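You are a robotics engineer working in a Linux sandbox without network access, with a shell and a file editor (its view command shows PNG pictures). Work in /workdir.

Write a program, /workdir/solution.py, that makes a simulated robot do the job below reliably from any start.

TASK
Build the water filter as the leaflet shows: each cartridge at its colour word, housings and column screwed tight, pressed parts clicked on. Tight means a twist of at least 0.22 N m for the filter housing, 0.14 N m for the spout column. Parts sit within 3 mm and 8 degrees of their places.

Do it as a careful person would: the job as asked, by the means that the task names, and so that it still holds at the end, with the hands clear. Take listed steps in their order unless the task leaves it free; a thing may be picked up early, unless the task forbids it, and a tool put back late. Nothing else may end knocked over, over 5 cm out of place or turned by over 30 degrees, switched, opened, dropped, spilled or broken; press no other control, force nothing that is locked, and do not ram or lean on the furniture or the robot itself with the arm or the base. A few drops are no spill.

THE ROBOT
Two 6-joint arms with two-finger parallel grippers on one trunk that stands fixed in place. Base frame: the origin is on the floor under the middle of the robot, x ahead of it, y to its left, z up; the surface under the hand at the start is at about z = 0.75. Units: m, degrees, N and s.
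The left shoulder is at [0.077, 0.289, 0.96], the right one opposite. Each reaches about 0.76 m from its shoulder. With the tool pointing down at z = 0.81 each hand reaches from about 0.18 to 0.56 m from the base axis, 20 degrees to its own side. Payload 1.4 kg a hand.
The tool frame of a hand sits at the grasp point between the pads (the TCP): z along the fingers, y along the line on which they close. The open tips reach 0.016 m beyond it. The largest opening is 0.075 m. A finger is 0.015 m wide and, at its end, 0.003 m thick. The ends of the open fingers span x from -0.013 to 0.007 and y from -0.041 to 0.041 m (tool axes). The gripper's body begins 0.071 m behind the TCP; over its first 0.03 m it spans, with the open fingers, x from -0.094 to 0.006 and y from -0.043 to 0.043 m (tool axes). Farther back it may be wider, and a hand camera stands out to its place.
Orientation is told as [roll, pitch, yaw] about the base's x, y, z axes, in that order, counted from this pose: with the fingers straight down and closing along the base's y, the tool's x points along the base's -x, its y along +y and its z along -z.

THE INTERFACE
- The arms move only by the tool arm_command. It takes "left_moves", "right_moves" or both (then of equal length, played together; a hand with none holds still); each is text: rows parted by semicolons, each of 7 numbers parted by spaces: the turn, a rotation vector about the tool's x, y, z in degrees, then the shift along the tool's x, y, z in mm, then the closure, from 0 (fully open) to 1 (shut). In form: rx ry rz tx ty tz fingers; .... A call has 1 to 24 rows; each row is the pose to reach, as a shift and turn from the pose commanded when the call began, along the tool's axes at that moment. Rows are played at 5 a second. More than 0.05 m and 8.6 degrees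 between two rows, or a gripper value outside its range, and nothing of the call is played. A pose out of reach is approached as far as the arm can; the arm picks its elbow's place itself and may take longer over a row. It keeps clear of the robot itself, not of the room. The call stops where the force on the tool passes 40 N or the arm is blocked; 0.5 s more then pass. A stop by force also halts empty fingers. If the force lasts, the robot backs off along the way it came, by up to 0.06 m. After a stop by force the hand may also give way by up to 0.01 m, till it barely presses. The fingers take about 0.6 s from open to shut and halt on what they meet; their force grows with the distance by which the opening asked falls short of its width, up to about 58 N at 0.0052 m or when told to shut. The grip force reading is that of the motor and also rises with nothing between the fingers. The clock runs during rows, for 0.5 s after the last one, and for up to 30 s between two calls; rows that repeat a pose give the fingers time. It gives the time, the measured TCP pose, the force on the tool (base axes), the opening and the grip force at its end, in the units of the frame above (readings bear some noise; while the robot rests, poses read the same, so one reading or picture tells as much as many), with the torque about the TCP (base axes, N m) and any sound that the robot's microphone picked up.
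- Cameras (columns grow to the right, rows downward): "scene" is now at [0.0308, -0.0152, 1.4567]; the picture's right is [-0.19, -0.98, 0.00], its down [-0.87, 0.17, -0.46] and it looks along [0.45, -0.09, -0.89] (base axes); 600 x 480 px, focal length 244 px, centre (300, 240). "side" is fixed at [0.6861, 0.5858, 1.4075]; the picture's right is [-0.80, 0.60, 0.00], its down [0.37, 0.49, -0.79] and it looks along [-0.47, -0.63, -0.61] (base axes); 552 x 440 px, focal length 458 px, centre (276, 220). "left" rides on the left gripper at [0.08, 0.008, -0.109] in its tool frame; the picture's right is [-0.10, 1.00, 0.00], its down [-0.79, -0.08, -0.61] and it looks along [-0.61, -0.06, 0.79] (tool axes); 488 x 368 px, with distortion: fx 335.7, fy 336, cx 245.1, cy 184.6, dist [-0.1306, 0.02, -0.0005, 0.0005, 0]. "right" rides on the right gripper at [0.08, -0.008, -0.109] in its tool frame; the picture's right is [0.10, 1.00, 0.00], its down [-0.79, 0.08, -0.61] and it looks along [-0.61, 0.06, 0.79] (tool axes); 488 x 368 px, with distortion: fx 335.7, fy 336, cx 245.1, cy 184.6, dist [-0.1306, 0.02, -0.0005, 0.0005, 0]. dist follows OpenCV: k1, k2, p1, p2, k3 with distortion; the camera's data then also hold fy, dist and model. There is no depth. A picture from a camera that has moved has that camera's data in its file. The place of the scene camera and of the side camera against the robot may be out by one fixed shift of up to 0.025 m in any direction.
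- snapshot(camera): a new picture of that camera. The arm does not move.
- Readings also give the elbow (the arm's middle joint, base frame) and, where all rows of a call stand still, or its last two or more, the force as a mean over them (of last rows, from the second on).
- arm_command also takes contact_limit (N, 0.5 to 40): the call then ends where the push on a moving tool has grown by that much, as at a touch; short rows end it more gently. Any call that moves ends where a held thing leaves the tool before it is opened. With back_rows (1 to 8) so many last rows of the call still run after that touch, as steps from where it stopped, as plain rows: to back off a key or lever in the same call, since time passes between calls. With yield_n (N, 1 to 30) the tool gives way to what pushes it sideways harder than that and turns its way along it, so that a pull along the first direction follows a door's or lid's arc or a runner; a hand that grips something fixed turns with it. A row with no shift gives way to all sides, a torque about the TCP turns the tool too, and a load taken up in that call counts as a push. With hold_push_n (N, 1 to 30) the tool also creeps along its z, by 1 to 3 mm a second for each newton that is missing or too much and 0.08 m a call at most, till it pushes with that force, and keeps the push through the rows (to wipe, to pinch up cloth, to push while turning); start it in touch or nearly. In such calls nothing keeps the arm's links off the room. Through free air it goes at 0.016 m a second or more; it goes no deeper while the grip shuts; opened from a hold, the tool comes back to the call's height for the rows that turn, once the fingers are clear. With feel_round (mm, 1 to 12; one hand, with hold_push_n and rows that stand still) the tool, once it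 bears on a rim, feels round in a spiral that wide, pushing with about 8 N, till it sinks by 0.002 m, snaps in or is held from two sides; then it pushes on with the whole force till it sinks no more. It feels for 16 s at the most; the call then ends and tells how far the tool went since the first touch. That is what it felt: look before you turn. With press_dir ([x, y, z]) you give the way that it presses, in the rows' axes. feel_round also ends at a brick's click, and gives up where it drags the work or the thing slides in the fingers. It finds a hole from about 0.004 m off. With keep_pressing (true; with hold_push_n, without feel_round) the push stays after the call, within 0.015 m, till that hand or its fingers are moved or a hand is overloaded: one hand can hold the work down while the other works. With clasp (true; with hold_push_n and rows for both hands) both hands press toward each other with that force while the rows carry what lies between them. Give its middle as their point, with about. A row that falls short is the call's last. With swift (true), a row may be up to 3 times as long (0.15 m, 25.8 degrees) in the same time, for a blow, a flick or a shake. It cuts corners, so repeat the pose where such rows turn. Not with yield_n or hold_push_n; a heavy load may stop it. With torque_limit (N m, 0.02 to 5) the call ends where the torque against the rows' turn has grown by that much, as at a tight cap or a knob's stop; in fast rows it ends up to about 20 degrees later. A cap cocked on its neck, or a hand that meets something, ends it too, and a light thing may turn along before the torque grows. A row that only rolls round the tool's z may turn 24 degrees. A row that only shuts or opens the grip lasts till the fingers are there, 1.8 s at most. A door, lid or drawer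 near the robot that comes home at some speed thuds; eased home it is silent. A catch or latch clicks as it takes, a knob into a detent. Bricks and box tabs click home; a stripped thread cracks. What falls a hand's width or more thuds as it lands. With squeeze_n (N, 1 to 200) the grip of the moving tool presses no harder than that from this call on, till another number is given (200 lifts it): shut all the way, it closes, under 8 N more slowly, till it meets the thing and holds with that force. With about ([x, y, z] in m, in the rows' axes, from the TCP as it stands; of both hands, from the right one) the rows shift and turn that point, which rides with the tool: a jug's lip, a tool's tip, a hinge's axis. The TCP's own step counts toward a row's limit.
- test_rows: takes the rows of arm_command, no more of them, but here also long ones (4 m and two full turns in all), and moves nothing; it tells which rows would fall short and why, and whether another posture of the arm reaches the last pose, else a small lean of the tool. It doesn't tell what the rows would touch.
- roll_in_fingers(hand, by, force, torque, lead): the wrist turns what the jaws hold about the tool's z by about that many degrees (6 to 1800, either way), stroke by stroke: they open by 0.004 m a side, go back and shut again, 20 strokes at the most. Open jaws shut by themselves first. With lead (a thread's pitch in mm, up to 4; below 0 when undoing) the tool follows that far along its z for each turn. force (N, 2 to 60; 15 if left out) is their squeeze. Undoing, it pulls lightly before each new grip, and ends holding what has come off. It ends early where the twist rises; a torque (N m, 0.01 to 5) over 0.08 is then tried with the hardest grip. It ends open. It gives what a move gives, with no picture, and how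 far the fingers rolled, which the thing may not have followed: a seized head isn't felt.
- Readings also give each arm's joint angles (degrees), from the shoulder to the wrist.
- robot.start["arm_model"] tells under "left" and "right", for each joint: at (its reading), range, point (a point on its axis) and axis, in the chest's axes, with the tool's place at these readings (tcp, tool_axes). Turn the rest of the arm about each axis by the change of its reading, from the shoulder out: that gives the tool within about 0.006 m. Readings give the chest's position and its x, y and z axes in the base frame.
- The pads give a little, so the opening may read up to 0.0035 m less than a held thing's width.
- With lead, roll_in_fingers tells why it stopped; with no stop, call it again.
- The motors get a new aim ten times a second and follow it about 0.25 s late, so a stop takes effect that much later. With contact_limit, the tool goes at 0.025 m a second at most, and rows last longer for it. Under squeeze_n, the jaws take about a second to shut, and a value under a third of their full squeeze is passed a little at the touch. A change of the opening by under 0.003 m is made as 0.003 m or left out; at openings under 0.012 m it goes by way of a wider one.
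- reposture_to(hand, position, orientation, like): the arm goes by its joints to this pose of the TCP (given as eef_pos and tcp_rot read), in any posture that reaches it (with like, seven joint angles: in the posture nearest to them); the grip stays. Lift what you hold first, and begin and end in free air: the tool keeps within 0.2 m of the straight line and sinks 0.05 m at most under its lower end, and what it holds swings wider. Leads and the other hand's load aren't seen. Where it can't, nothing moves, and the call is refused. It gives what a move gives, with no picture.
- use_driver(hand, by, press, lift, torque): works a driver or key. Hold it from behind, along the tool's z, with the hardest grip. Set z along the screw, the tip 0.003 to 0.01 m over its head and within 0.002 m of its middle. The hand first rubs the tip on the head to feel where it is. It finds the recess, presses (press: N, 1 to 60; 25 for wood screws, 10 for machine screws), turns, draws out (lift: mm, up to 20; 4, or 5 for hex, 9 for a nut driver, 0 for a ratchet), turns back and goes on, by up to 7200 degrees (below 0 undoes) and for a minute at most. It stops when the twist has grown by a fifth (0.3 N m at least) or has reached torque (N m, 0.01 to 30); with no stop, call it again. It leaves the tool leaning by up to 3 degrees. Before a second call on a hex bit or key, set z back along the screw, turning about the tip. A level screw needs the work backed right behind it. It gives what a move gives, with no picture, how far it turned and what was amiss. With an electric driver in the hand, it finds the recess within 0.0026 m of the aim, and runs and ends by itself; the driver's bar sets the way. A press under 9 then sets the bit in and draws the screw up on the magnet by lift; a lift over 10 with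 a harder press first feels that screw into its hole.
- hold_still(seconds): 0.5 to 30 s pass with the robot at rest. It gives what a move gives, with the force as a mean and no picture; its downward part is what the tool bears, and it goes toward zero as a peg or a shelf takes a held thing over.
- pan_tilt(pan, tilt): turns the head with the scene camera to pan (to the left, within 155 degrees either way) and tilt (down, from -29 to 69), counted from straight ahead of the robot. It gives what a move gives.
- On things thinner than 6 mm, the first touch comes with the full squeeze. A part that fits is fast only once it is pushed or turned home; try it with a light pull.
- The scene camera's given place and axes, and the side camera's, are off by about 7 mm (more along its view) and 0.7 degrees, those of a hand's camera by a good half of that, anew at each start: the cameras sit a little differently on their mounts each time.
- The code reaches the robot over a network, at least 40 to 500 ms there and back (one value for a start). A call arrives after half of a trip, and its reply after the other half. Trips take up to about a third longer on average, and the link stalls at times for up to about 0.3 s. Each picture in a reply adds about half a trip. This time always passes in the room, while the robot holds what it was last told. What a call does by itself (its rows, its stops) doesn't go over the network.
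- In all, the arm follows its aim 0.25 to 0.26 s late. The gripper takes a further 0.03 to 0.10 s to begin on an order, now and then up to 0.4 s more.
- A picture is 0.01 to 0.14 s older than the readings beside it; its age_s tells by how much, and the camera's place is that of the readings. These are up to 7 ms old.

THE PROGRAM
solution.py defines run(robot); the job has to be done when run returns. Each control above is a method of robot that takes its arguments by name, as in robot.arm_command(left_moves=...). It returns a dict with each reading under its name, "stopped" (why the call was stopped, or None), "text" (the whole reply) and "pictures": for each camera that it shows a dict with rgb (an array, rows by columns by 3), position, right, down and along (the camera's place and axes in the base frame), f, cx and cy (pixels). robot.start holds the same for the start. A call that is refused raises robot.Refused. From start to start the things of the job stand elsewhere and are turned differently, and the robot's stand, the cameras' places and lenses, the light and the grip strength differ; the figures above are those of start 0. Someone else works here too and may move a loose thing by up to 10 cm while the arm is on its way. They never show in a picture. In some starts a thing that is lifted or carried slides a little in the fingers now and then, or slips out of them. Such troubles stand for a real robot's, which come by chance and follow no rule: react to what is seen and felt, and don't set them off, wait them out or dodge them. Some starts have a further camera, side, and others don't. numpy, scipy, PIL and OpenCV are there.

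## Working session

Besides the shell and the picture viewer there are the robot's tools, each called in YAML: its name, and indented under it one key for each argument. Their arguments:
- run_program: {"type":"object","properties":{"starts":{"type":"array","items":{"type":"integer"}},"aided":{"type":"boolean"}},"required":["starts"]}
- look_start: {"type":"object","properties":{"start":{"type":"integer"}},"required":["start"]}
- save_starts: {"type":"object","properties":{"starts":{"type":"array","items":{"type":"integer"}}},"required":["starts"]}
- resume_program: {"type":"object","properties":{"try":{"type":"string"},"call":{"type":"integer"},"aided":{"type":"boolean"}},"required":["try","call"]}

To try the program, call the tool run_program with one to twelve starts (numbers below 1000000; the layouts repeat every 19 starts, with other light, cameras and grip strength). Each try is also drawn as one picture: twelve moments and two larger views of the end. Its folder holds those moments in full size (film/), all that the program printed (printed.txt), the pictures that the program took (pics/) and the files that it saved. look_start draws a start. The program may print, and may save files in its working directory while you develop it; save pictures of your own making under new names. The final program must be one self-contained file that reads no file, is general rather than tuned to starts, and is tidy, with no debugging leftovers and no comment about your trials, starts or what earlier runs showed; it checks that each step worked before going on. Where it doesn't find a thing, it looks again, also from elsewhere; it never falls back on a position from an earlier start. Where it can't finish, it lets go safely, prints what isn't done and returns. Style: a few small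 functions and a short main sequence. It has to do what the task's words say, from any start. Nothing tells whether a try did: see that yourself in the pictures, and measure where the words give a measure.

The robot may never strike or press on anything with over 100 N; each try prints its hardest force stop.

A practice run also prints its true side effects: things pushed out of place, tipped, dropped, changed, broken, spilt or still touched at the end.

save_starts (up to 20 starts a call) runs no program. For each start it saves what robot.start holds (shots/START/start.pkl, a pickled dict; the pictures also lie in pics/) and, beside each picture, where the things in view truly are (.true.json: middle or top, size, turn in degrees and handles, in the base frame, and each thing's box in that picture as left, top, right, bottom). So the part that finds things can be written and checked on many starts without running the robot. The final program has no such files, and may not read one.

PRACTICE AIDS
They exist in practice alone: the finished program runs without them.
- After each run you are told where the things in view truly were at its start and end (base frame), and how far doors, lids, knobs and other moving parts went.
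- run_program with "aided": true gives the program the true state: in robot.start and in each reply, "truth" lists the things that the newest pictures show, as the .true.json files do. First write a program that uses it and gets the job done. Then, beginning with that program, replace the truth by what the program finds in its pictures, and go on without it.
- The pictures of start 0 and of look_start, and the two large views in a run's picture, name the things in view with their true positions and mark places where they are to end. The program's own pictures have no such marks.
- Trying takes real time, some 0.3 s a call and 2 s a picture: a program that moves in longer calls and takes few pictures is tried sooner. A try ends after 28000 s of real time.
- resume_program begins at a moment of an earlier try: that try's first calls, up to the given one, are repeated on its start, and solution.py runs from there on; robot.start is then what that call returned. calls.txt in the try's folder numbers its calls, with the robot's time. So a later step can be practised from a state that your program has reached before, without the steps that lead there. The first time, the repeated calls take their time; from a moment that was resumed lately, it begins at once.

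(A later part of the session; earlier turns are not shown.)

```bash
cd /workdir && cat src/e_*.py src/f_*.py src/g_*.py
```

```text
# ---------------------------------------------------------------- one arm

FRICTION = rad([.27, .8, .58, .42, .35, .35])
STIFFNESS = np.array([80, 80, 80, 10, 10, 10])
BACKLASH = rad([.07, 0, 0, 0, 0, 0])
OPEN = 75 * MM


def camera_pose(picture):
    u, _, v = np.linalg.svd(np.c_[picture['right'], picture['down'], picture['along']])
    return frame(u @ v, picture['position'])


class Hand:
    """One arm. It takes and gives true poses, and leads each joint by as much as friction holds it back."""

    def __init__(self, robot, rig, side):
        self.robot, self.rig, self.side, self.root = robot, rig, side, Rig.ROOT[side]
        self.outward, self.way, self.read, self.opening, self.asked = np.sign(self.root[1, 3]), np.zeros(6), None, OPEN, OPEN
        self.trusted, self.aligned, self.brightest, self.heard, self.load, self.grip = True, False, 0, '', None, None
        self.parking = tool((.26, self.outward * .42, 1), 10, self.outward * 20)
        self.note(robot.start)
        self.aim = self.read.copy()
        self.mount = inv(self.root @ forward(self.read)) @ camera_pose(robot.start['pictures'][side])

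    def note(self, reply):
        turned = Rotation.from_euler('xyz', reply[self.side + '_tcp_rot'], degrees=True).as_matrix()
        self.note_pose(frame(turned @ DOWN, reply[self.side + '_eef_pos']))
        self.width, self.torque = reply[self.side + '_width'], reply[self.side + '_ft_torque'][2]
        self.heard += str(reply.get('heard', ''))

    def note_pose(self, T):
        read = inverse(inv(self.root) @ T)
        if self.read is not None:
            self.way = np.where(abs(read - self.read) > rad(.15), np.sign(read - self.read), self.way)
        self.read, self.q = read, read - BACKLASH * self.way

    def pose(self):
        return self.rig.tool(self.side, self.q)

    def joints(self, T):
        return self.rig.joints(self.side, T)

    def balls(self):
        """Balls in the tool frame that stand for the gripper and what it holds."""
        held = carry(self.load.local, self.load.shape.corners) if self.load else np.zeros((0, 3))
        return np.vstack([gripper_balls(round(max(self.width, self.opening), 2)), np.pad(held, ((0, 0), (0, 1)))])

    def azimuth(self, point):
        return np.degrees(np.arctan2(*(point - self.root[:3, 3])[1::-1]))

    def reaches(self, T):
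        return self.room(self.joints(T), max(self.width, self.opening)) > 0

    def room(self, q, width):
        """The gap between the robot's trunk and the hand, opened to this width, at these joint angles if there are such."""
        T = self.root @ forward(q)
        if not np.all((q > LOW) & (q < HIGH)):
            return -1
        return 1 if T[0, 3] > .38 else clearance(T, gripper_balls(round(width, 3))[18:], TRUNK)

    def nearest(self, T, inward=0):
        """The pose drawn in toward the shoulder, and farther in or leaning forward where it is out of reach."""
        out = unit((T[:3, 3] - self.root[:3, 3]) * [1, 1, 0])
        for back, lean in sorted(itertools.product(range(-60, 201, 15), range(0, 41, 8)), key=lambda c: abs(c[0]) + 3 * c[1]):
            pose = frame(twist([*np.cross(out, UP) * rad(lean), 0, 0, 0])[:3, :3] @ T[:3, :3], T[:3, 3] - out * (inward + back * MM))
            if self.reaches(pose) and self.joints(pose)[2] > LOW[2] + rad(4):
                return pose

    def send(self, aims, **options):
        """Plays these joint aims as rows."""
        back, rows = inv(forward(self.aim)), []
        for aim in aims:
            x = untwist(back @ forward(aim))
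            rows.append(' '.join(f'{v:.3f}' for v in (*np.degrees(x[:3]), *x[3:] / MM, 1 - self.opening / OPEN)))
        try:
            reply = self.robot.arm_command(**{self.side + '_moves': '; '.join(rows)}, **options)
        except self.robot.Refused as refusal:
            raise Mishap(refusal)
        self.note(reply)
        self.aim, self.asked = aims[-1].copy(), self.opening
        if reply['stopped'] or any('out of reach' in key for key in reply):
            self.aim, self.trusted = self.read.copy(), False
        return reply['stopped']

    def play(self, *aims, rest=1, until='torque grew', **options):
        """Sets the fingers, goes through these joint aims and rests at the last. True if the expected stop ended that."""
        rows, stretch = [self.aim], 3 if options.get('swift') else 1
        for aim in aims:
            rows += in_steps(rows[-1], aim, stretch)
        rows = rows[int(self.opening == self.asked):] + rows[-1:] * rest
        while rows:
            rows[:1] = in_steps(self.aim, rows[0], stretch)
            stopped, rows = self.send(rows[:24], **options), rows[24:]
            if stopped and until not in stopped:
                raise Mishap(stopped)
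            if stopped:
                return True
        return False

    def follow(self, poses, free=True, **options):
        """Moves through these poses. After a free move, the joints' lag shows where the aim really is."""
        start, at, aims, lead = self.q, self.q.copy(), [], self.aim - self.q
        for pose in poses:
            q = np.clip(self.joints(pose), LOW - .02, HIGH + .02)
            going = abs(q - at) > rad(.07)
            lead[going], at[going] = (FRICTION * np.sign(q - at))[going], q[going]
            aims.append(q + lead)
        stopped = self.play(*aims, **options)
        if free and not stopped:
            slid = (abs(self.q - start) > rad(1)) & (abs(lead) == FRICTION)
            self.aim += slid * (.5 if self.trusted else 1) * (self.q + lead - self.aim)
            self.aim, self.trusted = self.q + np.clip(self.aim - self.q, -1.3 * FRICTION, 1.3 * FRICTION), True
        return stopped

    def path(self, goals, step=35 * MM):
        poses = [self.pose()]
        for goal in goals:
            poses += sweep(self.root, poses[-1], goal, step)
            poses += poses[-1:] * (step > 20 * MM and goal is not goals[-1])
        return poses[1:]

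    def go(self, *goals, step=35 * MM, **options):
        return self.follow(self.path(goals, step), **options)

    def holding(self, T):
        """The tool's pose that puts the held thing at the pose T."""
        return T @ inv(self.load.local)

    def push(self, T, force):
        """Pushes the held thing down along the upright through T with this force. Gives its height over T."""
        G = self.holding(raised(T, self.height_over(T)))
        self.play(self.pressing(G, self.load.local, force), rest=3, until='blocked')
        return self.height_over(T)

    def pressing(self, G, local, force):
        """The joint aim with which the tool at the pose G pushes a thing, held at the pose local, down with this force."""
        q = self.joints(G)
        lead = FRICTION * np.sign(self.joints(raised(G, -force * MM / 10)) - q)
        return q + lead - force * self.motion(q, local)[:, 2] / STIFFNESS

    def peck(self, T, depth):
        """Sets the held thing down through the pose T by the shoulder joint alone, so that friction in the others
        cannot spoil its aim. Gives how far below T it got."""
        shoulder, bias = np.eye(6)[1], np.zeros(3)
        line = self.motion(self.joints(self.holding(T)), self.load.local)[1]
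        for allowed in np.linspace(1, 2.2, 8) * MM:
            hover = frame(p=bias + line / line[2] * 4 * MM) @ self.holding(T)
            self.go(raised(hover, 10 * MM), hover, step=6 * MM)
            foot = self.load.pose()[:3, 3] - T[:3, 3]
            miss = foot - line / line[2] * foot[2]
            if norm(miss) < allowed:
                break
            bias = np.clip(bias - .4 * miss, -2.5 * MM, 2.5 * MM)
        if norm(miss) > 4 * MM:
            raise Mishap('the hand is held up on its way')
        aim = np.where(shoulder, self.q + FRICTION, self.aim)
        self.play(*(aim - shoulder * (foot[2] + depth) / line[2] * k / 4 for k in range(1, 5)))
        say('     peck tries %d miss'%round((allowed/MM-1)/1.2*7+1),miss[:2]*1000,'depth %.1f'%(-self.height_over(T)*1000))
        return -self.height_over(T)

    def height_over(self, T):
        return self.load.pose()[2, 3] - T[2, 3]

    def motion(self, q, local):
        """How the foot of a thing, held at the pose local, moves with each joint."""
        feet = np.array([(self.rig.tool(self.side, q + d) @ local)[:3, 3] for d in np.eye(7, 6) * 1e-6])
        return (feet[:6] - feet[6]) / 1e-6

    def jaws(self, width, rest=1, **options):
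        self.opening = min(width, OPEN)
        return self.play(rest=rest, **options)

    def look(self):
        """A new picture. The first ones with open fingers also tell how the camera sits on the hand."""
        picture = self.robot.snapshot(camera=self.side)['pictures'][self.side]
        self.note_pose(camera_pose(picture) @ inv(self.mount))
        if not self.aligned and self.width > OPEN - MM / 2:
            self.brightest = np.maximum(self.brightest, picture['rgb'])
            self.aligned = any(self.rig.see_fingers(self, View({**picture, 'rgb': rgb}, self.rig.camera(self)))
                               for rgb in (picture['rgb'], self.brightest))
        view = View(picture, self.rig.camera(self))
        view.hand, view.q, view.tool = self, self.q, self.pose()
        view.gripper = view.project(gripper_pieces(self.width), view.tool)
        view.mask()
        return view


class Mishap(Exception):
    """A step did not go as meant, and may be tried again."""


class Unfinished(Exception):
    """The job cannot be finished."""


def in_steps(start, end, stretch):
    """Joint aims from start to end, near enough to each other for one row each."""
    x = untwist(inv(forward(start)) @ forward(end))
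    if max(norm(x[:3]) / rad(8.4), norm(x[3:]) / (49 * MM)) < stretch and abs(end - start).max() < 1:
        return [end]
    return in_steps(start, (start + end) / 2, stretch) + in_steps((start + end) / 2, end, stretch)


def sweep(root, start, end, step):
    """Poses from start to end, eased, on a line that bends round the arm's first joint where it is near that."""
    a, b = start[:3, 3] - root[:3, 3], end[:3, 3] - root[:3, 3]
    swings, outs = np.arctan2(*np.transpose([a, b])[1::-1]), norm([a[:2], b[:2]], axis=1)
    Ra, Rb = (turn(2, -swing) @ T[:3, :3] for swing, T in zip(swings, (start, end)))
    roll = inverse(inv(root) @ end)[5] - inverse(inv(root) @ start)[5]
    lean = Rotation.from_matrix(Ra.T @ Rb @ turn(2, -roll)).as_rotvec()
    count = int(1.25 * max(norm(b - a) / step, (norm(lean) + abs(roll - swings[1] + swings[0])) / rad(7.5))) + 1
    poses = []
    for t in np.arange(1, count + 1) / count:
        t = .5 * t + .5 * t * t * (3 - 2 * t)
        p = a + (b - a) * t
        p[:2] *= max(1, min(np.interp(t, (0, 1), outs), .35) / norm(p[:2]))
        R = turn(2, np.arctan2(p[1], p[0])) @ Ra @ cv2.Rodrigues(lean * t)[0] @ turn(2, roll * t)
        poses.append(frame(R, root[:3, 3] + p))
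    return poses

# ---------------------------------------------------------------- the parts' shapes

# Two chroma figures and their tolerance; how red, green and blue change on leaving the colour (0: any way);
# and the brightness, against the bright parts of a picture, at which a pixel surely hasn't and surely has it.
Colour = namedtuple('Colour', 'red green tolerance cue shade', defaults=((0, 0, 0), (-1, 0)))
BLUE = Colour(-.14, -.23, .13, (.9, 0, -.9))
ORANGE = Colour(.3, .14, .11, (-1, 1, 0))
RED = Colour(.5, 0, .2, (-1, 1, 0))
GREEN = Colour(-.27, .19, .16, (1.3, -1.3, 0))
BLACK = Colour(0, -.02, .12, (.58, .58, .58), (.45, .3))
WHITE = Colour(.01, .02, .08, shade=(.27, .4))
PALE = Colour(0, 0, .08, shade=(.12, .25))
MIRROR = Colour(0, 0, 9)
CLEAR = None


class Shape:
    """Upright drums (bottom, top, radius, colour) and tubes (centre line, radius, colour), in millimetres.
    The uppermost drum may have a bevel, and the last tube a dark bore at its end."""

    def __init__(self, drums=(), tubes=(), bevel=0, bore=0):
        self.bore = bore * MM
        self.bevels = np.r_[np.zeros(len(drums))[1:], bevel * MM]
        self.drums = [(low * MM, high * MM, radius * MM, colour) for low, high, radius, colour in drums]
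        self.tubes = [(np.array(line) * MM, radius * MM, colour) for line, radius, colour in tubes]
        pieces = [(np.vstack([circle(UP * z, radius, 0, 12)[0] for z in (low, high)]), colour) for low, high, radius, colour in self.drums]
        pieces += [(np.vstack([line[k:k + 4] + way * radius for way in (*np.eye(3), *-np.eye(3))]), colour)
                   for line, radius, colour in self.tubes for k in range(0, len(line) - 1, 3)]
        self.corners = np.vstack([corners for corners, _ in pieces])
        self.bodies = [corners for corners, colour in pieces if colour is not CLEAR]
        self.height, self.hidden = self.corners[:, 2].max(), -1
        self.keyed, self.tall = bool(drums and tubes), self.height > 40 * MM
        self.core = Shape(drums) if self.keyed else self
        self.radius = norm(self.core.corners[:, :2], axis=1).max()

    def sunk(self, depth):
        """The same shape, of which nothing shows below this height."""
        shape = copy.copy(self)
        shape.hidden = depth
        return shape

    def front(self):
        """The same shape, of which only the nozzle or hook shows."""
        shape = copy.copy(self)
        shape.drums = [(*drum[:3], CLEAR) for drum in self.drums]
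        return shape

    def visible(self, points, eye):
        rays = points[:, None] + unit(eye - points)[:, None] * np.geomspace(MM, .12, 24)[:, None]
        away, z = np.hypot(rays[..., 0], rays[..., 1]), rays[..., 2]
        hits = [(z > low - 1e-5) & (z < high + 1e-5) & (away < np.minimum(radius, radius - bevel + high - z) - MM / 10)
                for (low, high, radius, _), bevel in zip(self.drums, self.bevels)]
        for line, radius, _ in self.tubes * self.keyed:
            ahead = np.linspace(line[:-1], line[1:], 4).reshape(-1, 3) - points[:, None]
            along = (ahead * unit(eye - points)[:, None]).sum(2)
            hits.append((along > 4 * radius) & ((ahead ** 2).sum(2) - along ** 2 < radius ** 2))
        return (points[:, 2] > self.hidden) & ~np.hstack([np.zeros((len(points), 1), bool), *hits]).any(1)

    def blocks(self, T):
        """The room that the shape takes at the pose T."""
        rods = [(UP * low, UP * high, radius) for low, high, radius, _ in self.drums]
        rods += [(line[0], line[-1] * [1, 1, 0] + UP * line[:, 2].max(), radius) for line, radius, _ in self.tubes]
        rods = rods if self.drums else [(UP * self.height, UP * self.height, self.radius)]
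        return [block(*carry(T, [a, b]), radius, radius * norm(np.cross(T[:3, :3] @ unit(b - a), UP))) for a, b, radius in rods]

    def outline(self, eye):
        """The edges that show from the point eye."""
        lines, tubes = [], list(self.tubes)
        for k, ((low, high, radius, colour), bevel) in enumerate(zip(self.drums, self.bevels)):
            if colour is CLEAR:
                continue
            count = 24 if radius > 8 * MM else 12
            points, along, out, cue = circle(UP * high, radius - bevel, colour.cue, count)
            far = (out @ eye < 0)[:, None]
            points += far * (((eye - points) * (out + UP)).sum(1, keepdims=True) > 0) * (out - UP) * bevel
            covered = k + 1 < len(self.drums) and self.drums[k + 1][2] > radius - MM
            lines.append((points, along, np.tile(UP, (count, 1)), cue) if covered else (points, along, out, cue * far * steep(eye, high)))
            if k == 0 or any(colour.cue):
                lines.append(circle(UP * low, radius, colour.cue, count))
            if high - low > 7 * MM:
                count = 3 + int((high - low) / (12 * MM))
                tubes.append((np.linspace(low + 2 * MM, high - 2 * MM, count)[:, None] * UP, radius, colour))
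        for line, radius, colour in tubes:
            along, toward = unit(np.gradient(line, axis=0)), eye - line
            toward -= along * (toward * along).sum(1, keepdims=True)
            for side in (-1, 1):
                out = unit(side * np.cross(along, unit(toward)) + toward * radius / (toward ** 2).sum(1, keepdims=True))
                lines.append((line + out * radius, along, out, np.ones((len(line), 3)) * colour.cue))
        outline = join(lines)
        shown = self.visible(outline[0], eye)
        outline = tuple(column[shown] for column in outline)
        if self.bore and unit(eye - self.tubes[-1][0][-1])[0] > .3:
            points, along, out, cue = circle(0, self.bore, BRIGHTER, 12)
            outline = join([outline, (points[:, ::-1] + self.tubes[-1][0][-1], along[:, ::-1], out[:, ::-1], cue)])
        return outline

    def skin(self, eye):
        """Points on the faces that show from the point eye, by colour."""
        facing = np.arctan2(eye[1], eye[0]) + np.array([-.6, 0, .6])
        facing = np.c_[np.cos(facing), np.sin(facing), np.zeros(3)]
        patches = [(line + unit(eye - line) * radius, colour) for line, radius, colour in self.tubes]
        for low, high, radius, colour in self.drums:
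            wall = [facing * radius + UP * (low + (high - low) * t) for t in (.3, .7)] * int(high - low > 7 * MM)
            top = [circle(UP * (high + MM / 50), radius * .65, 0, 6)[0]] * int(steep(eye, high) or not wall)
            patches.append((np.vstack(wall + top), colour))
        skins = {colour: np.vstack([points for points, other in patches if other == colour]) for _, colour in patches}
        skins = [(points[self.visible(points, eye)], colour) for colour, points in skins.items() if colour not in (CLEAR, MIRROR)]
        return [skin for skin in skins if len(skin[0])]


def steep(eye, height):
    """Whether a glossy level face at this height shows the eye its own colour rather than its surroundings."""
    return eye[2] - height > .55 * norm(eye[:2])


def arc(x, z, radius, start, end, count):
    return [(x + radius * np.cos(a), 0, z + radius * np.sin(a)) for a in rad(np.linspace(start, end, count))]


def cartridge(colour):
    return Shape([(0, 94, 19.1, colour), (94, 100, 19.3, PALE), (100, 108.3, 6, PALE)], bevel=.4)


# How many there are; the levels for the fingertips; the squeeze; how far it goes into what takes it, and how high over
# the deck it then sits; and for a part with a front, the headings that the hand may have against it and how far it
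# leans forward on its peg.
Part = namedtuple('Part', 'shape count levels squeeze entry seat turns lean', defaults=(0, (0,), 0))
WALL = 25.8
PARTS = {
    'housing': Part(Shape([(0, 13.2, 27.4, BLUE), (13.2, 115.4, 26.5, CLEAR), (115.4, 133, 16.8, BLUE)], bevel=2), 3, (69, 118), 35, 10, 4),
    'orange cartridge': Part(cartridge(ORANGE), 1, (50, 66, 82), 30, 19),
    'black cartridge': Part(cartridge(BLACK), 1, (50, 66, 82), 30, 19),
    'white cartridge': Part(cartridge(WHITE), 1, (50, 66, 82), 30, 19),
    'cap': Part(Shape([(0, 14, 11.8, BLUE)], bevel=1.2), 3, (4,), 40, 8, 100),
    'knob': Part(Shape([(0, 18.9, 13.2, GREEN)], bevel=2.2), 1, (5, 8), 50, 9.5),
    'limiter': Part(Shape([(0, 19.4, 6.2, RED)], bevel=.8), 1, (10,), 20, 11.2),
    'seal': Part(Shape(tubes=[([(x, z, 2) for x, _, z in arc(0, 0, WALL, 0, 350, 36)], 2.15, BLACK)]), 3, (0,), 8, 5, 14, (0, 180)),
    'column': Part(Shape([(0, 54.6, 14.8, MIRROR), (54.6, 60, 9.5, PALE), (60, 72.8, 5.3, PALE)], bevel=.4), 1, (34, 42), 30, 11.2),
    'elbow': Part(Shape([(0, 34, 14.5, PALE), (34, 37, 12, PALE)],
                        [([(x, 0, 29) for x in xs], radius, PALE) for xs, radius in (((16, 18), 5.6), ((22, 23.5, 25), 4.9), ((27, 27.9), 4.1))],
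                        bore=2.5),
                  1, (14, 22), 50, 11.2, 0, (180, 170, 190, 160, 200, 150, 210, 0, 15, -15)),
    'strainer': Part(Shape([(0, 19.3, 6.5, PALE)], bevel=.2), 1, (10,), 20, 11.2),
    'spout': Part(Shape([(0, 27, 9.6, MIRROR), (27, 29.5, 7, PALE), (29.5, 62, 4.2, MIRROR)],
                        [(arc(21, 67.5, 21, 180, 90, 5) + [(31, 0, 88.5), (40, 0, 88.5)] + arc(50, 75.5, 13, 90, 0, 4)
                          + [(63, 0, 70), (63, 0, 65)], 4.2, MIRROR)]), 1, (46,), 50, 13, 60, (180, 0), 3.3),
}

# ---------------------------------------------------------------- finding shapes in pictures

def likeness(view, colour):
    """How well each pixel has this colour, from 0 to 255. The dark grey fingers give the white balance."""
    if colour not in view.maps:
        fingers = np.zeros(view.grey.shape, np.uint8)
        for piece in view.gripper[[1, 4]]:
            cv2.fillConvexPoly(fingers, cv2.convexHull(piece.round().astype(np.int32)), 1)
        grey = view.rgb[(fingers > 0) & (view.grey < np.percentile(view.grey[fingers > 0], 70))].mean(0) + 3
        r, g, b = np.moveaxis(view.rgb * grey.mean() / grey, 2, 0)
        total = r + g + b
        red, green, shade = (r - g) / (total + 12), (g - b) / (total + 12), total / np.percentile(total[::3, ::3], 90)
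        like = np.exp(-((red - colour.red) ** 2 + (green - colour.green) ** 2) ** 2 / colour.tolerance ** 4)
        view.maps[colour] = np.uint8(255 * like * np.clip((shade - colour.shade[0]) / (colour.shade[1] - colour.shade[0]), 0, 1))
    return view.maps[colour]


def edge_maps(view):
    """For eight directions, one below the other: how surely an edge across that direction runs by each pixel."""
    if 'edges' not in view.maps:
        rgb = cv2.GaussianBlur(view.rgb, (0, 0), .7)
        gx, gy = (cv2.Sobel(rgb, -1, *d) / 8 / (rgb.mean(2, keepdims=True) + 15) for d in ((1, 0), (0, 1)))
        across = [norm(gx * np.cos(a) + gy * np.sin(a), axis=2) for a in np.arange(8, dtype=np.float32) * np.pi / 8]
        maps = [np.clip((across[k] - 1.5 * across[k - 4] - .005) / .04, 0, 1) for k in range(8)]
        view.maps['edges'] = cv2.dilate(np.uint8(255 * np.vstack(maps)), np.ones((3, 3)))
    return view.maps['edges']


def colour_score(view, shape, T, shifts):
    """For each shift of the pose T, how well the worst of the shape's colours suits the picture, outside the hand's shadow."""
    scores = [np.ones(len(shifts))]
    for points, colour in shape.skin(carry(inv(T), view.pose[:3, 3])):
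        pixels, seen = view.sight(points, T, shifts)
        seen &= (carry(T, points) - view.tool[:3, 3]) @ view.tool[:3, 2] + (shifts @ view.tool[:3, 2])[:, None] > -20 * MM
        scores.append(((sample(likeness(view, colour), pixels) * seen).sum(1) / 255 + .4) / (seen.sum(1) + .5))
    return np.min(scores, 0)


def edge_score(view, shape, T, shifts):
    """For each shift of the pose T, how much of the shape's outline is there and how much of it is in sight."""
    outline = shape.outline(carry(inv(T), view.pose[:3, 3]))
    way = (np.arctan2(*view.normals(outline, T).T[::-1]) * 8 / np.pi).round() % 8
    pixels, seen = view.sight(outline[0], T, shifts)
    pixels[..., 1] += way * len(view.grey)
    return (sample(edge_maps(view), pixels) * seen).sum(1) / 255 / (seen.sum(1) + 3), seen.mean(1)


def weight(view, T):
    """How much a view tells of a thing at the pose T."""
    return min(1, (.3 / norm(view.pose[:3, 3] - T[:3, 3])) ** 2)


def grid(cells, step):
    line = (np.arange(cells) - (cells - 1) / 2) * step
    return np.array([(x, y, 0) for x in line for y in line])


def scan(views, shape, T, tiles, cells=30, step=3 * MM):
    """How well the shape suits all the views at each place of a grid of tiles round the pose T: places and scores."""
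    shifts = grid(cells, step)
    middles = (np.moveaxis(np.indices((*tiles, 1)), 0, -1)[:, :, 0] - np.subtract((*tiles, 1), 1) / 2) * cells * step
    total, weights = np.zeros((2, tiles[0] * cells, tiles[1] * cells))
    for view in views:
        score, share = np.zeros((2, *total.shape))
        for i, j in np.ndindex(*tiles):
            at, tile = frame(p=middles[i, j]) @ T, np.s_[i * cells:(i + 1) * cells, j * cells:(j + 1) * cells]
            seen = view.sight(UP[None] * shape.height / 2, at, shifts)[1][:, 0] if weight(view, at) > .3 else [0]
            if np.mean(seen) > .1:
                suits = colour_score(view, shape, at, shifts)
                edges, seen = edge_score(view, shape, at, shifts) if (suits * seen).max() > .3 else (0, seen)
                score[tile], share[tile] = np.reshape([suits * edges, seen ** 2 * weight(view, at)], (2, cells, cells))
        total += cv2.dilate(score, np.ones((3, 3))) * share
        weights += share
    score = cv2.GaussianBlur(total / (weights + .5), (0, 0), .7)
    places = (middles[:, None, :, None] + shifts.reshape(cells, 1, cells, 3)).reshape(*total.shape, 3)
    return T[:3, 3] + places, score - cv2.GaussianBlur(score, (0, 0), 24 * MM / step)


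def best_heading(views, shape, T):
    """The pose T, turned so that the shape's nozzle or hook suits the views best."""
    def suits(T):
        found = [(edge_score(view, shape, T, grid(5, 1.5 * MM)), weight(view, T)) for view in views]
        return sum((edges * seen).max() * share for (edges, seen), share in found)

    return max((T @ flat(0, 0, 0, rad(degrees)) for degrees in range(0, 360, 6)), key=suits)


def fine_heading(view, shape, T, doubt):
    """The pose T, turned so that the shape's nozzle or hook is met best. Doubt is how far off T may be, in degrees."""
    def turned(degrees):
        return frame(p=T[:3, 3]) @ flat(0, 0, 0, rad(degrees)) @ frame(T[:3, :3])

    angles, front = np.arange(-2 * doubt, 2 * doubt + 1, 1.5), shape.front()
    scores = [agreement(view, front, turned(degrees))[0] * np.exp(-(degrees / doubt) ** 2 / 16) for degrees in angles]
    scores = np.convolve(scores, (1, 2, 1), 'same')
    near = (abs(angles - angles[scores.argmax()]) < 5) * np.maximum(scores - .7 * scores.max(), 1e-9)
    return turned(angles @ near / near.sum())


def agreement(view, shape, T, level=False):
    """How well a shape's edges, or its level ones alone, are met in a picture, and how much of them is in sight."""
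    lines = shape.outline(carry(inv(T), view.pose[:3, 3]))
    pixels, normals, contrast = view.edges(lines, T, 3)
    seen = np.isfinite(contrast)
    if level:
        seen &= abs((normals * unit(view.project(lines[0] + UP * MM, T) - view.project(lines[0], T))).sum(1)) > .6
    misses = ((view.project(lines[0], T) - pixels) * normals).sum(1)
    edges = np.minimum(contrast / .12, 1) * np.exp(-(misses / (.8 + .1 / norm(view.pose[:3, 3] - T[:3, 3]))) ** 2)
    return edges[seen].sum() / (seen.sum() + 3), seen.mean()


def fit(view, shape, T, doubt, guess):
    """Fits a shape, expected at the pose T, to a picture. Gives the pose, how well it suits and how much is in sight."""
    def match(T, reach):
        return edge_matches(view, shape.outline(carry(inv(T), view.pose[:3, 3])), T, reach)

    T = T @ twist(adjust(view, T, doubt, match, (8, 4, 2), guess)[0])
    edges, seen = agreement(view, shape, T)
    return T, edges * colour_score(view, shape, T, grid(1, 0))[0], seen
```

```bash
cd /workdir && cat src/h_*.py src/i_*.py
```

```text
# ---------------------------------------------------------------- what stands on the table

BOX = np.array(list(itertools.product((-125, 125), (-63, 63), (0, 30)))) * MM
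TRAY = TABLE + 3.7 * MM
SEEN = .2
# Places (x, y to the hand's own side), pitch and yaw from which a hand sees its half of the table.
SURVEY = ((.44, .05, 20, -90), (.34, .05, 10, -60), (.28, .15, 20, 60), (.28, .25, 20, 60), (.44, .25, 20, 90), (.52, .22, 35, 10),
          (.5, .38, 35, 0), (.34, .35, 20, 90), (.28, .35, 20, -60), (.24, .45, 10, -30), (.46, .46, 25, -45), (.24, .25, -5, 0))
# Pitches, and swings away from the arm's own heading, from which a hand looks at a point.
LOOKS = ((10, 0), (30, 0), (10, 50), (40, 30), (5, -50), (20, -35), (25, 60), (45, -25), (50, 0), (35, -50),
         (-10, 25), (0, 90), (0, -90), (-20, -30), (-25, 0))


def world():
    return np.eye(4)


def apart(A, B):
    return norm(A[:2, 3] - B[:2, 3])


def backdrop(x, y):
    """The room behind the work that the hands keep out of: for the leaflet's sloping stand and for all that is farther back."""
    slope = [block((x + .17 + .04 * k, y - .14, TABLE), (x + .17 + .04 * k, y - .5, TABLE), .05, .022 * (k + 1)) for k in range(6)]
    return slope + [block((x + .44, -1, TABLE), (x + .44, 1, TABLE), .2, .5)]


class Thing:
    """A part, at its pose in the frame of what carries it: the table, the base or a hand."""

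    def __init__(self, kind, T):
        self.kind, self.part, self.shape = kind, PARTS[kind], PARTS[kind].shape
        self.carrier, self.local, self.mounted, self.failed, self.turned = world, T, False, [], 0

    def put(self, T, carrier=None):
        self.carrier = carrier or self.carrier
        self.local = inv(self.carrier()) @ T

    def pose(self):
        return self.carrier() @ self.local

    def top(self):
        return self.pose()[2, 3] + self.shape.height

    def under(self, T, shape):
        """Whether this thing stands under or inside that shape at the pose T."""
        return apart(self.pose(), T) < 15 * MM and self.top() < T[2, 3] + shape.height


class Bench:
    """The hands, the base and the parts: where they are, and how to see them and get by them."""

    def __init__(self, robot):
        self.rig, self.things, self.vacant, self.phantoms, self.backdrop = Rig(), [], [], [], []
        self.hands = [Hand(robot, self.rig, side) for side in ('right', 'left')]

    def on_base(self, points):
        return (abs(carry(inv(self.rig.base()), points)[..., :2]) < BOX[-1, :2]).all(-1)

    def base_blocks(self):
        base = self.rig.base()
        deck = [block(*carry(base, [(x * MM, y * MM, DECK) for x in (-108, 108)]), 21 * MM) for y in (-42, 0, 42)]
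        collars = [block(*carry(base, [hole, hole + UP * collar(hole)[0]]), collar(hole)[2], 3 * MM) for hole in HOLES]
        return deck + collars + [block(*carry(base, [PIN, PIN]), 4 * MM, 10 * MM)]

    def obstacles(self, hand):
        if not self.things:
            return [block(UP * .89, UP * .89, 2)] + self.backdrop
        blocks = [one for thing in self.things if thing is not hand.load for one in thing.shape.blocks(thing.pose())]
        return blocks + self.base_blocks() + self.backdrop + [block(UP * .762, UP * .762, 2)]

    def move(self, hand, goal):
        """Takes a hand to the goal by the lowest route that keeps clear of everything, with the other out of the way."""
        for other in self.hands:
            if other is not hand and norm(other.pose()[:3, 3] - other.parking[:3, 3]) > .05:
                other.go(*self.route(other, other.parking))
        hand.go(*self.route(hand, goal))

    def route(self, hand, goal):
        start, balls, blocks = hand.pose(), hand.balls(), self.obstacles(hand)

        def margin(goals):
            poses = [start] + hand.path(goals)
            gaps = np.array([clearance(T, balls, blocks) for T in poses])
            way = np.cumsum([0, *norm(np.diff([carry(T, balls[::9, :3])[:, :2] for T in poses], axis=0), axis=2).max(1)])
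            spare = [(gaps - np.minimum(np.minimum(gaps[0] + slope * way, gaps[-1] + slope * (way[-1] - way)), most)).min() + 3 * MM
                     for slope, most in ((.3, 22 * MM), (1.5, 45 * MM))]
            wide = spare[1] / 8 if hand.load and hand.load.shape.tall else 0
            return min(spare[0], wide) - sum(not hand.reaches(T) for T in poses[1:-1]) * 4 * MM

        def via(T, z):
            return hand.nearest(raised(T, z - T[2, 3])) if z > T[2, 3] + 5 * MM else None

        best = margin([goal]), [goal]
        for z in np.arange(min(start[2, 3], goal[2, 3]) + .02, 1.1, .02):
            if best[0] < 0:
                goals = [T for T in (via(start, z), via(goal, z), goal) if T is not None]
                best = max(best, (margin(goals), goals), key=lambda route: route[0])
        if best[0] < -4*MM: say('   ROUTE margin %.1f'%(best[0]*1000), [T[:3,3] for T in best[1]])
        return best[1]

    def mask(self, view, T=None, shape=None):
        """Tells a view what may hide this shape at the pose T or, with none, what may hide the base."""
        others = [thing for thing in self.things if thing.kind != 'seal'
                  and (T is None or not thing.under(raised(T, 9 * MM), shape))]
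        beside_base = T is not None and T[2, 3] < TABLE + DECK - 9 * MM
        bodies = [carry(thing.pose(), body) for thing in others for body in thing.shape.bodies]
        view.mask(bodies + [carry(self.rig.base(), BOX)] * int(beside_base))

    def measure(self, view, thing, doubt, shifts=(), hidden=-1):
        """Fits a thing to a view from where it should be, and from the likeliest of these shifts away from there.
        Gives its pose and how well that suits."""
        def best(guesses):
            return max((fit(view, shape, thing.pose(), doubt, guess) for guess in guesses), key=lambda found: found[1])

        T, shape = thing.pose(), thing.shape.sunk(hidden)
        self.mask(view, T, shape)
        starts = [T]
        if len(shifts):
            scores = colour_score(view, shape, T, shifts) * edge_score(view, shape, T, shifts)[0]
            for _ in range(3):
                starts.append(frame(p=shifts[scores.argmax()]) @ T)
                scores[norm(shifts - shifts[scores.argmax()], axis=1) < 5 * MM] = 0
        if not shape.drums:
            starts = starts[:2] + [T @ twist([np.cos(a) / 6, np.sin(a) / 6, 0, 0, 0, 0]) for T in starts[:2] for a in range(6)]
        T, quality, seen = best(starts)
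        if shape.keyed:
            T, quality, seen = best(frame(p=T[:3, 3]) @ flat(0, 0, 0, rad(degrees)) @ frame(T[:3, :3]) for degrees in range(-15, 16, 3))
        fitted(view, thing, T, quality, seen)
        return T, quality * min(seen / (.25 if len(shifts) else .1), 1)

    def see_base(self, view):
        self.mask(view)
        self.rig.loosen_base(1, .4)
        b0=self.rig.base()
        seen = self.rig.see_base(view)
        say('    base',seen,deg(inv(b0)@self.rig.base())[2:5])
        return seen

    def vantages(self, hand, point):
        """Poses from which the hand's camera sees this point, as low as is safe."""
        middle = point + unit((hand.root[:3, 3] - point) * [1, 1, 0]) * min(.04, max(point[0] - .25, 0))
        balls, blocks = hand.balls(), self.obstacles(hand)
        for pitch, swing in LOOKS:
            R = tool(middle, pitch, hand.azimuth(middle) + swing * hand.outward)[:3, :3]
            eye, ray = R @ [.08, 0, -.109], R @ [-.35, 0, .937]
            poses = (frame(R, middle - eye + ray * (height + eye[2]) / ray[2]) for height in (.12, .15, .18, .21, .24))
            poses = (T for T in poses if not behind_trunk(T[:3, 3] + eye, point - [.025, 0, .015]) and hand.reaches(T)
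                     and clearance(T, balls, blocks) > 15 * MM)
            yield from itertools.islice(poses, 1)

    def find_base(self, hand):
        """Looks for the base, first where it was last seen."""
        spots = [np.array([x, y, TABLE + DECK]) for x, y in ((.47, -.09), (.36, -.05), (.55, -.1), (.45, .1), (.45, -.25))]
        spots = [self.rig.base()[:3, 3] + UP * DECK] * 3 * self.rig.found + spots * 2
        for count in range(12):
            poses = list(self.vantages(hand, spots.pop(0)))
            if not poses:
                continue
            self.move(hand, poses[count % min(len(poses), 3)])
            view = hand.look()
            if self.things and self.see_base(view):
                return
            if self.things and count == 2:
                self.rig.loosen_base(60, 15)
            if not self.things or count >= 2:
                found, likeliest = self.rig.find_base(view)
                say('  find_base', hand.side, found, likeliest[:2,3], hand.aligned)
                if found:
                    return
                spots.insert(count % 2, likeliest[:3, 3] + UP * DECK)
        raise Mishap('the base was not found')

    def calibrate(self, hand):
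        """Learns the errors of an arm by looking at the base from several sides."""
        self.find_base(hand)
        good = 0
        for T in list(self.vantages(hand, self.rig.base()[:3, 3] + UP * DECK)) * 2:
            if good < 5:
                self.move(hand, T)
                pre=inv(hand.pose())@self.rig.base()
                good += self.rig.see_base(hand.look(), (10, 4, 2))
                say('  cal',good,hand.aligned,deg(pre@inv(inv(hand.pose())@self.rig.base())))
        if good < 3:
            raise Mishap('the base was not seen well enough')

    def survey(self, hand, jitter=0):
        """Views of the hand's half of the table."""
        views, hand.opening = [], 0
        for x, y, pitch, yaw in SURVEY:
            T = tool((x, y * hand.outward, .96), pitch, yaw * hand.outward + jitter)
            if hand.reaches(T) and clearance(T, hand.balls(), self.obstacles(hand)) > 15 * MM:
                self.move(hand, T)
                views.append(hand.look())
                if not self.things:
                    self.rig.see_base(views[-1])
        return views

    def take_stock(self):
        """Finds the base, calibrates both arms on it and finds the parts."""
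        views = []
        self.rig.forget()
        for hand in self.hands:
            hand.aligned, hand.opening = False, OPEN
            self.calibrate(hand)
            self.backdrop = backdrop(*self.rig.base()[:2, 3])
            views += self.survey(hand)
        self.rig.pin(lambda x: x[48:])
        for kind in PARTS:
            self.detect(views, kind)

    def detect(self, views, kind, middle=(.47, 0), tiles=(8, 15), leniency=1):
        """Adds the things of this kind that the views show and that are missing."""
        shape, count = PARTS[kind].shape, PARTS[kind].count
        bodies = [carry(thing.pose(), thing.shape.corners) for thing in self.things] + [carry(self.rig.base(), BOX)]
        for view in views:
            view.pose = self.rig.tool(view.hand.side, view.q) @ self.rig.mount(view.hand)
            view.mask(bodies)
        places, scores = scan(views, shape.core, flat(*middle, TRAY if shape.drums else TRAY + 5 * MM), tiles)
        scores[self.on_base(places)] = 0
        for phantom in self.phantoms:
            scores[norm(places[..., :2] - phantom.pose()[:2, 3], axis=2) < 15 * MM] *= .6 if phantom.kind == kind else 1
        least = .14 if kind in ('housing', 'orange cartridge', 'cap', 'knob', 'limiter') else .26
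        while sum(thing.kind == kind for thing in self.things) < count:
            for thing in self.things:
                room = max(thing.shape.radius + shape.radius - 8 * MM, 15 * MM)
                scores[norm(places[..., :2] - thing.pose()[:2, 3], axis=2) < room] = 0
            if scores.max() < least * leniency:
                say('  MISSING', kind, '%.2f'%scores.max(), places.reshape(-1, 3)[scores.argmax()]*1000)
                break
            T = flat(*places.reshape(-1, 3)[scores.argmax()])
            if shape.keyed:
                T = best_heading([view for view in views if view.sight(UP[None] * .02, T)[1][0]], shape, T)
            self.things.append(Thing(kind, T))
            say('  found', kind, '%.2f'%scores.max(), (T[:3,3]*1000).round(), round(np.degrees(heading(T))))

    def loose(self, kind):
        """The things of this kind that are yet to be mounted. With none at hand it looks for them, ever more widely."""
        def found():
            return [thing for thing in self.things if thing.kind == kind and not thing.mounted]

        lost = [phantom.pose() for phantom in self.phantoms if phantom.kind == kind][-1:]
        for T in lost * (sum(thing.kind == kind for thing in self.things) < PARTS[kind].count):
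            self.detect(self.look_round(T[:3, 3]), kind, T[:2, 3], (4, 4))
        for jitter, leniency in (15, .9), (-15, .6):
            if not found():
                self.detect([view for hand in self.hands for view in self.survey(hand, jitter)], kind, leniency=leniency)
        if not found():
            raise Unfinished(f'no {kind} was found')
        return found()

    def nearer(self, point):
        return min(self.hands, key=lambda hand: norm(point - hand.root[:3, 3]))

    def look_round(self, point):
        """Views of the table round a point."""
        hand = self.nearer(point)
        views, hand.opening = [], 0
        for k, shift in enumerate(((0, 0, 0), (.06, .06, 0), (.06, -.06, 0), (-.05, -.06, 0), (-.05, .06, 0))):
            poses = list(self.vantages(hand, np.array([*point[:2], TABLE + DECK]) + shift))
            if poses:
                self.move(hand, poses[k % len(poses)])
                views.append(hand.look())
        return views

    def lose(self, thing):
        """Forgets a thing that is not where it should be."""
        thing.put(thing.pose(), world)
        self.things.remove(thing)
        self.phantoms.append(thing)
        for hand in self.hands:
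            hand.load = None if hand.load is thing else hand.load


# ---------------------------------------------------------------- choosing how to hold a part

# The tool's pose in the part's frame, the height of the fingertips there, the part's width, and what speaks against it.
Grip = namedtuple('Grip', 'frame level width cost')
Plan = namedtuple('Plan', 'cost hand grip poses')
PITCHES = -27, -20, -10, 0, 10, 20, 27, 34, 41, 48, 55, 62
ROOM = 17 * MM


def pitch_cost(pitch):
    return ((pitch - 18) / 20) ** 2


def wall_grip(radius, level, pitch, turn, cost=0):
    """A grip on the wall of a ring, at the ring's +y side."""
    side = 1 if abs(turn) < 90 else -1
    T = flat(0, 0, 0, rad(turn)) @ tool((0, side * radius * MM, level * MM), pitch) @ frame(p=(-pitch / 7 * MM, 0, -16 * MM))
    return Grip(T, level * MM, 4.3 * MM, pitch_cost(pitch) + cost)


@functools.cache
def grips(kind):
    part, found = PARTS[kind], []
    for (rank, level), pitch, turn in itertools.product(enumerate(part.levels), PITCHES, part.turns):
        if kind == 'seal':
            found.append(wall_grip(WALL, level, pitch, turn))
            continue
        height = level + 6 * np.cos(rad(pitch)) + 6.5 * abs(np.sin(rad(pitch)))
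        width = 2 * next(radius for _, high, radius, _ in part.shape.drums if high > level * MM)
        cost = pitch_cost(pitch) + rank * (4 if kind == 'housing' else 1) + (np.sin(rad(turn)) / .35) ** 2
        found.append(Grip(tool(UP * height * MM, pitch, turn) @ frame(p=(0, 0, -10 * MM)), level * MM, width, cost))
    return found


class Site:
    """A pose at which a thing is gripped or let go, and what stands round it. The hand has to reach it from above,
    with the thing at least as high as rise, turned by each of the swings and pushing with this force. A round thing
    may have any heading. Seals lie on rails that run from front to back, and the fingers have to miss those."""

    def __init__(self, bench, thing, T, rise=0, swings=(0,), force=0, keyed=False):
        self.thing, self.T, self.rise, self.swings, self.force, self.known = thing, T, rise, swings, force, {}
        self.keyed = keyed or thing.shape.keyed
        self.on_rails = thing.kind == 'seal' and not bench.on_base(T[:3, 3])
        others = [other for other in bench.things if other is not thing and not other.under(T, thing.shape)]
        self.beside = [one for other in others for one in other.shape.blocks(other.pose())] + bench.backdrop
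        self.below = [block(UP * TABLE, UP * TRAY, 2)]
        (self.below if bench.on_base(T[:3, 3]) else self.beside).extend(bench.base_blocks())

    def cost(self, hand, grip, T):
        low = T @ grip.frame
        high = raised(low, max(self.rise, clear_of(self.thing, grip)))
        q, width = [hand.joints(low), hand.joints(high)], min(grip.width + ROOM, OPEN)
        room = min(hand.room(one, width) for one in q) / MM
        if room <= 0 or low[1, 3] * hand.outward < -.25:
            return np.inf
        balls, q = gripper_balls(round(width, 3)), np.degrees(q)
        gap = min(clearance(low, balls, self.beside), clearance(low, balls[54:], self.below)) / MM
        limit = np.minimum(q - np.degrees(LOW), np.degrees(HIGH) - q).min()
        failed = sum(np.exp(-(norm(low - pose) / .3) ** 2 - (apart(low, pose) / .03) ** 2) for pose in self.thing.failed)
        sight = np.linspace([*carry(high, hand.mount[:3, 3]), 0], [*T[:3, 3] + UP * self.thing.shape.height / 2, 8 * MM], 6)
        hidden = 2.5 if behind_trunk(sight[0, :3], T[:3, 3] - [self.thing.shape.radius, 0, 0]) else min(-clearance(world(), sight, self.beside) / (8 * MM), 1.5)
        rails = self.on_rails * 4 * (abs(low[1, 1]) - .3)
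        weak = 5 * (self.force > 0 and hand.room(hand.pressing(low, inv(grip.frame), self.force), grip.width) <= 0)
        faults = ((15 - gap) / 4, 7 - gap, (10 - room) / 4, (-41 - q[0, 2]) / 5, (8 - limit) / 3, abs(q[0, 4]) / 50, abs(q[0, 5]) / 80,
                  hidden, weak, rails)
        return (np.maximum(faults, 0) ** 2).sum() + 8 * failed if gap > 0 else np.inf

    def turned(self, grip, yaw):
        """The thing's pose with which the tool has this heading."""
        return self.T @ flat(0, 0, 0, rad(yaw + 90) - np.arctan2(*(self.T @ grip.frame)[1::-1, 1]))

    def best(self, hand, grip):
        """The least cost of this grip here, and the thing's pose for it."""
        if (hand, id(grip)) not in self.known:
            yaws = hand.azimuth(self.T[:3, 3]) + np.arange(-90, 91, 15)
            poses = [self.T] if self.keyed else [self.turned(grip, yaw) for yaw in yaws]
            costs = np.array([self.cost(hand, grip, T) for T in poses] + [np.inf] * len(self.swings))
            costs = np.max([np.roll(costs, k) for k in self.swings], 0)
            self.known[hand, id(grip)] = costs.min(), poses[costs.argmin()]
        return self.known[hand, id(grip)]


def clear_of(thing, grip):
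    """How far the hand has to rise for its fingers to be well clear of the thing."""
    return thing.shape.height - grip.level + 20 * MM


def plan(bench, choices, *sites):
    """The hand and the grip that serve best at all these sites."""
    best = Plan(np.inf, None, None, None)
    for grip, hand in itertools.product(sorted(choices, key=lambda grip: grip.cost), bench.hands):
        cost, poses = grip.cost, []
        for site in sites:
            if cost < best.cost:
                more, T = site.best(hand, grip)
                cost, poses = cost + more, poses + [T]
        if cost < best.cost:
            best = Plan(cost, hand, grip, poses)
    return best


def plan_transfer(bench, thing, target):
    """The best plan to take a thing to the target or, where no one grip will do, to a free spot on the way.
    Also tells which of these it is."""
    source, choices = Site(bench, thing, thing.pose()), grips(thing.kind)
    best = plan(bench, choices, source, target)
    total, direct = best.cost, True
    for T in free_spots(bench, thing):
        if total > 14 and apart(T, thing.pose()) > 30 * MM and thing.kind != 'spout':
            spot = Site(bench, thing, T)
            first = plan(bench, choices, source, spot)
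            cost = first.cost + 6 + (plan(bench, choices, spot, target).cost if first.cost + 6 < total else 0)
            if cost < total:
                best, total, direct = first, cost, False
    return total, best, direct


def free_spots(bench, thing):
    """Poses at which a thing can be stood: where others stood before, and on the base's deck."""
    points = bench.vacant + [carry(bench.rig.base(), (x * MM, -38 * MM, DECK)) for x in (-90, 0, 75)]
    blocks = [one for other in bench.things if other is not thing for one in other.shape.blocks(other.pose())]
    foot, blocks = np.array([[0, 0, 0, thing.shape.radius]]), blocks + bench.base_blocks()[3:]
    return [flat(*point, rad(degrees)) for point in points if clearance(frame(p=point), foot, blocks) > 3 * MM
            for degrees in range(0, 360, 45 if thing.shape.keyed else 360)]


def plan_strokes(bench, thing):
    """The hand, the grip, the thing's pose at the start and the angle of the longest stroke that turns it."""
    site, best = Site(bench, thing, thing.pose()), (-np.inf,)
    for hand, grip in itertools.product(bench.hands, grips(thing.kind)):
        poses = [site.turned(grip, hand.azimuth(site.T[:3, 3]) + yaw) for yaw in range(90, -91, -10)]
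        costs = [site.cost(hand, grip, T) for T in poses]
        for first, last in itertools.combinations(range(len(poses)), 2):
            worth = 6 * np.log(min(last - first, 14)) - max(costs[first:last + 1]) / 2 - grip.cost / 4 + grip.level / (10 * MM)
            if worth > best[0] and last - first <= 14:
                best = worth, hand, grip, poses[first], 10 * (last - first)
    if len(best) == 1:
        raise Mishap(f'there is no room to turn the {thing.kind}')
    return best[1:]
```

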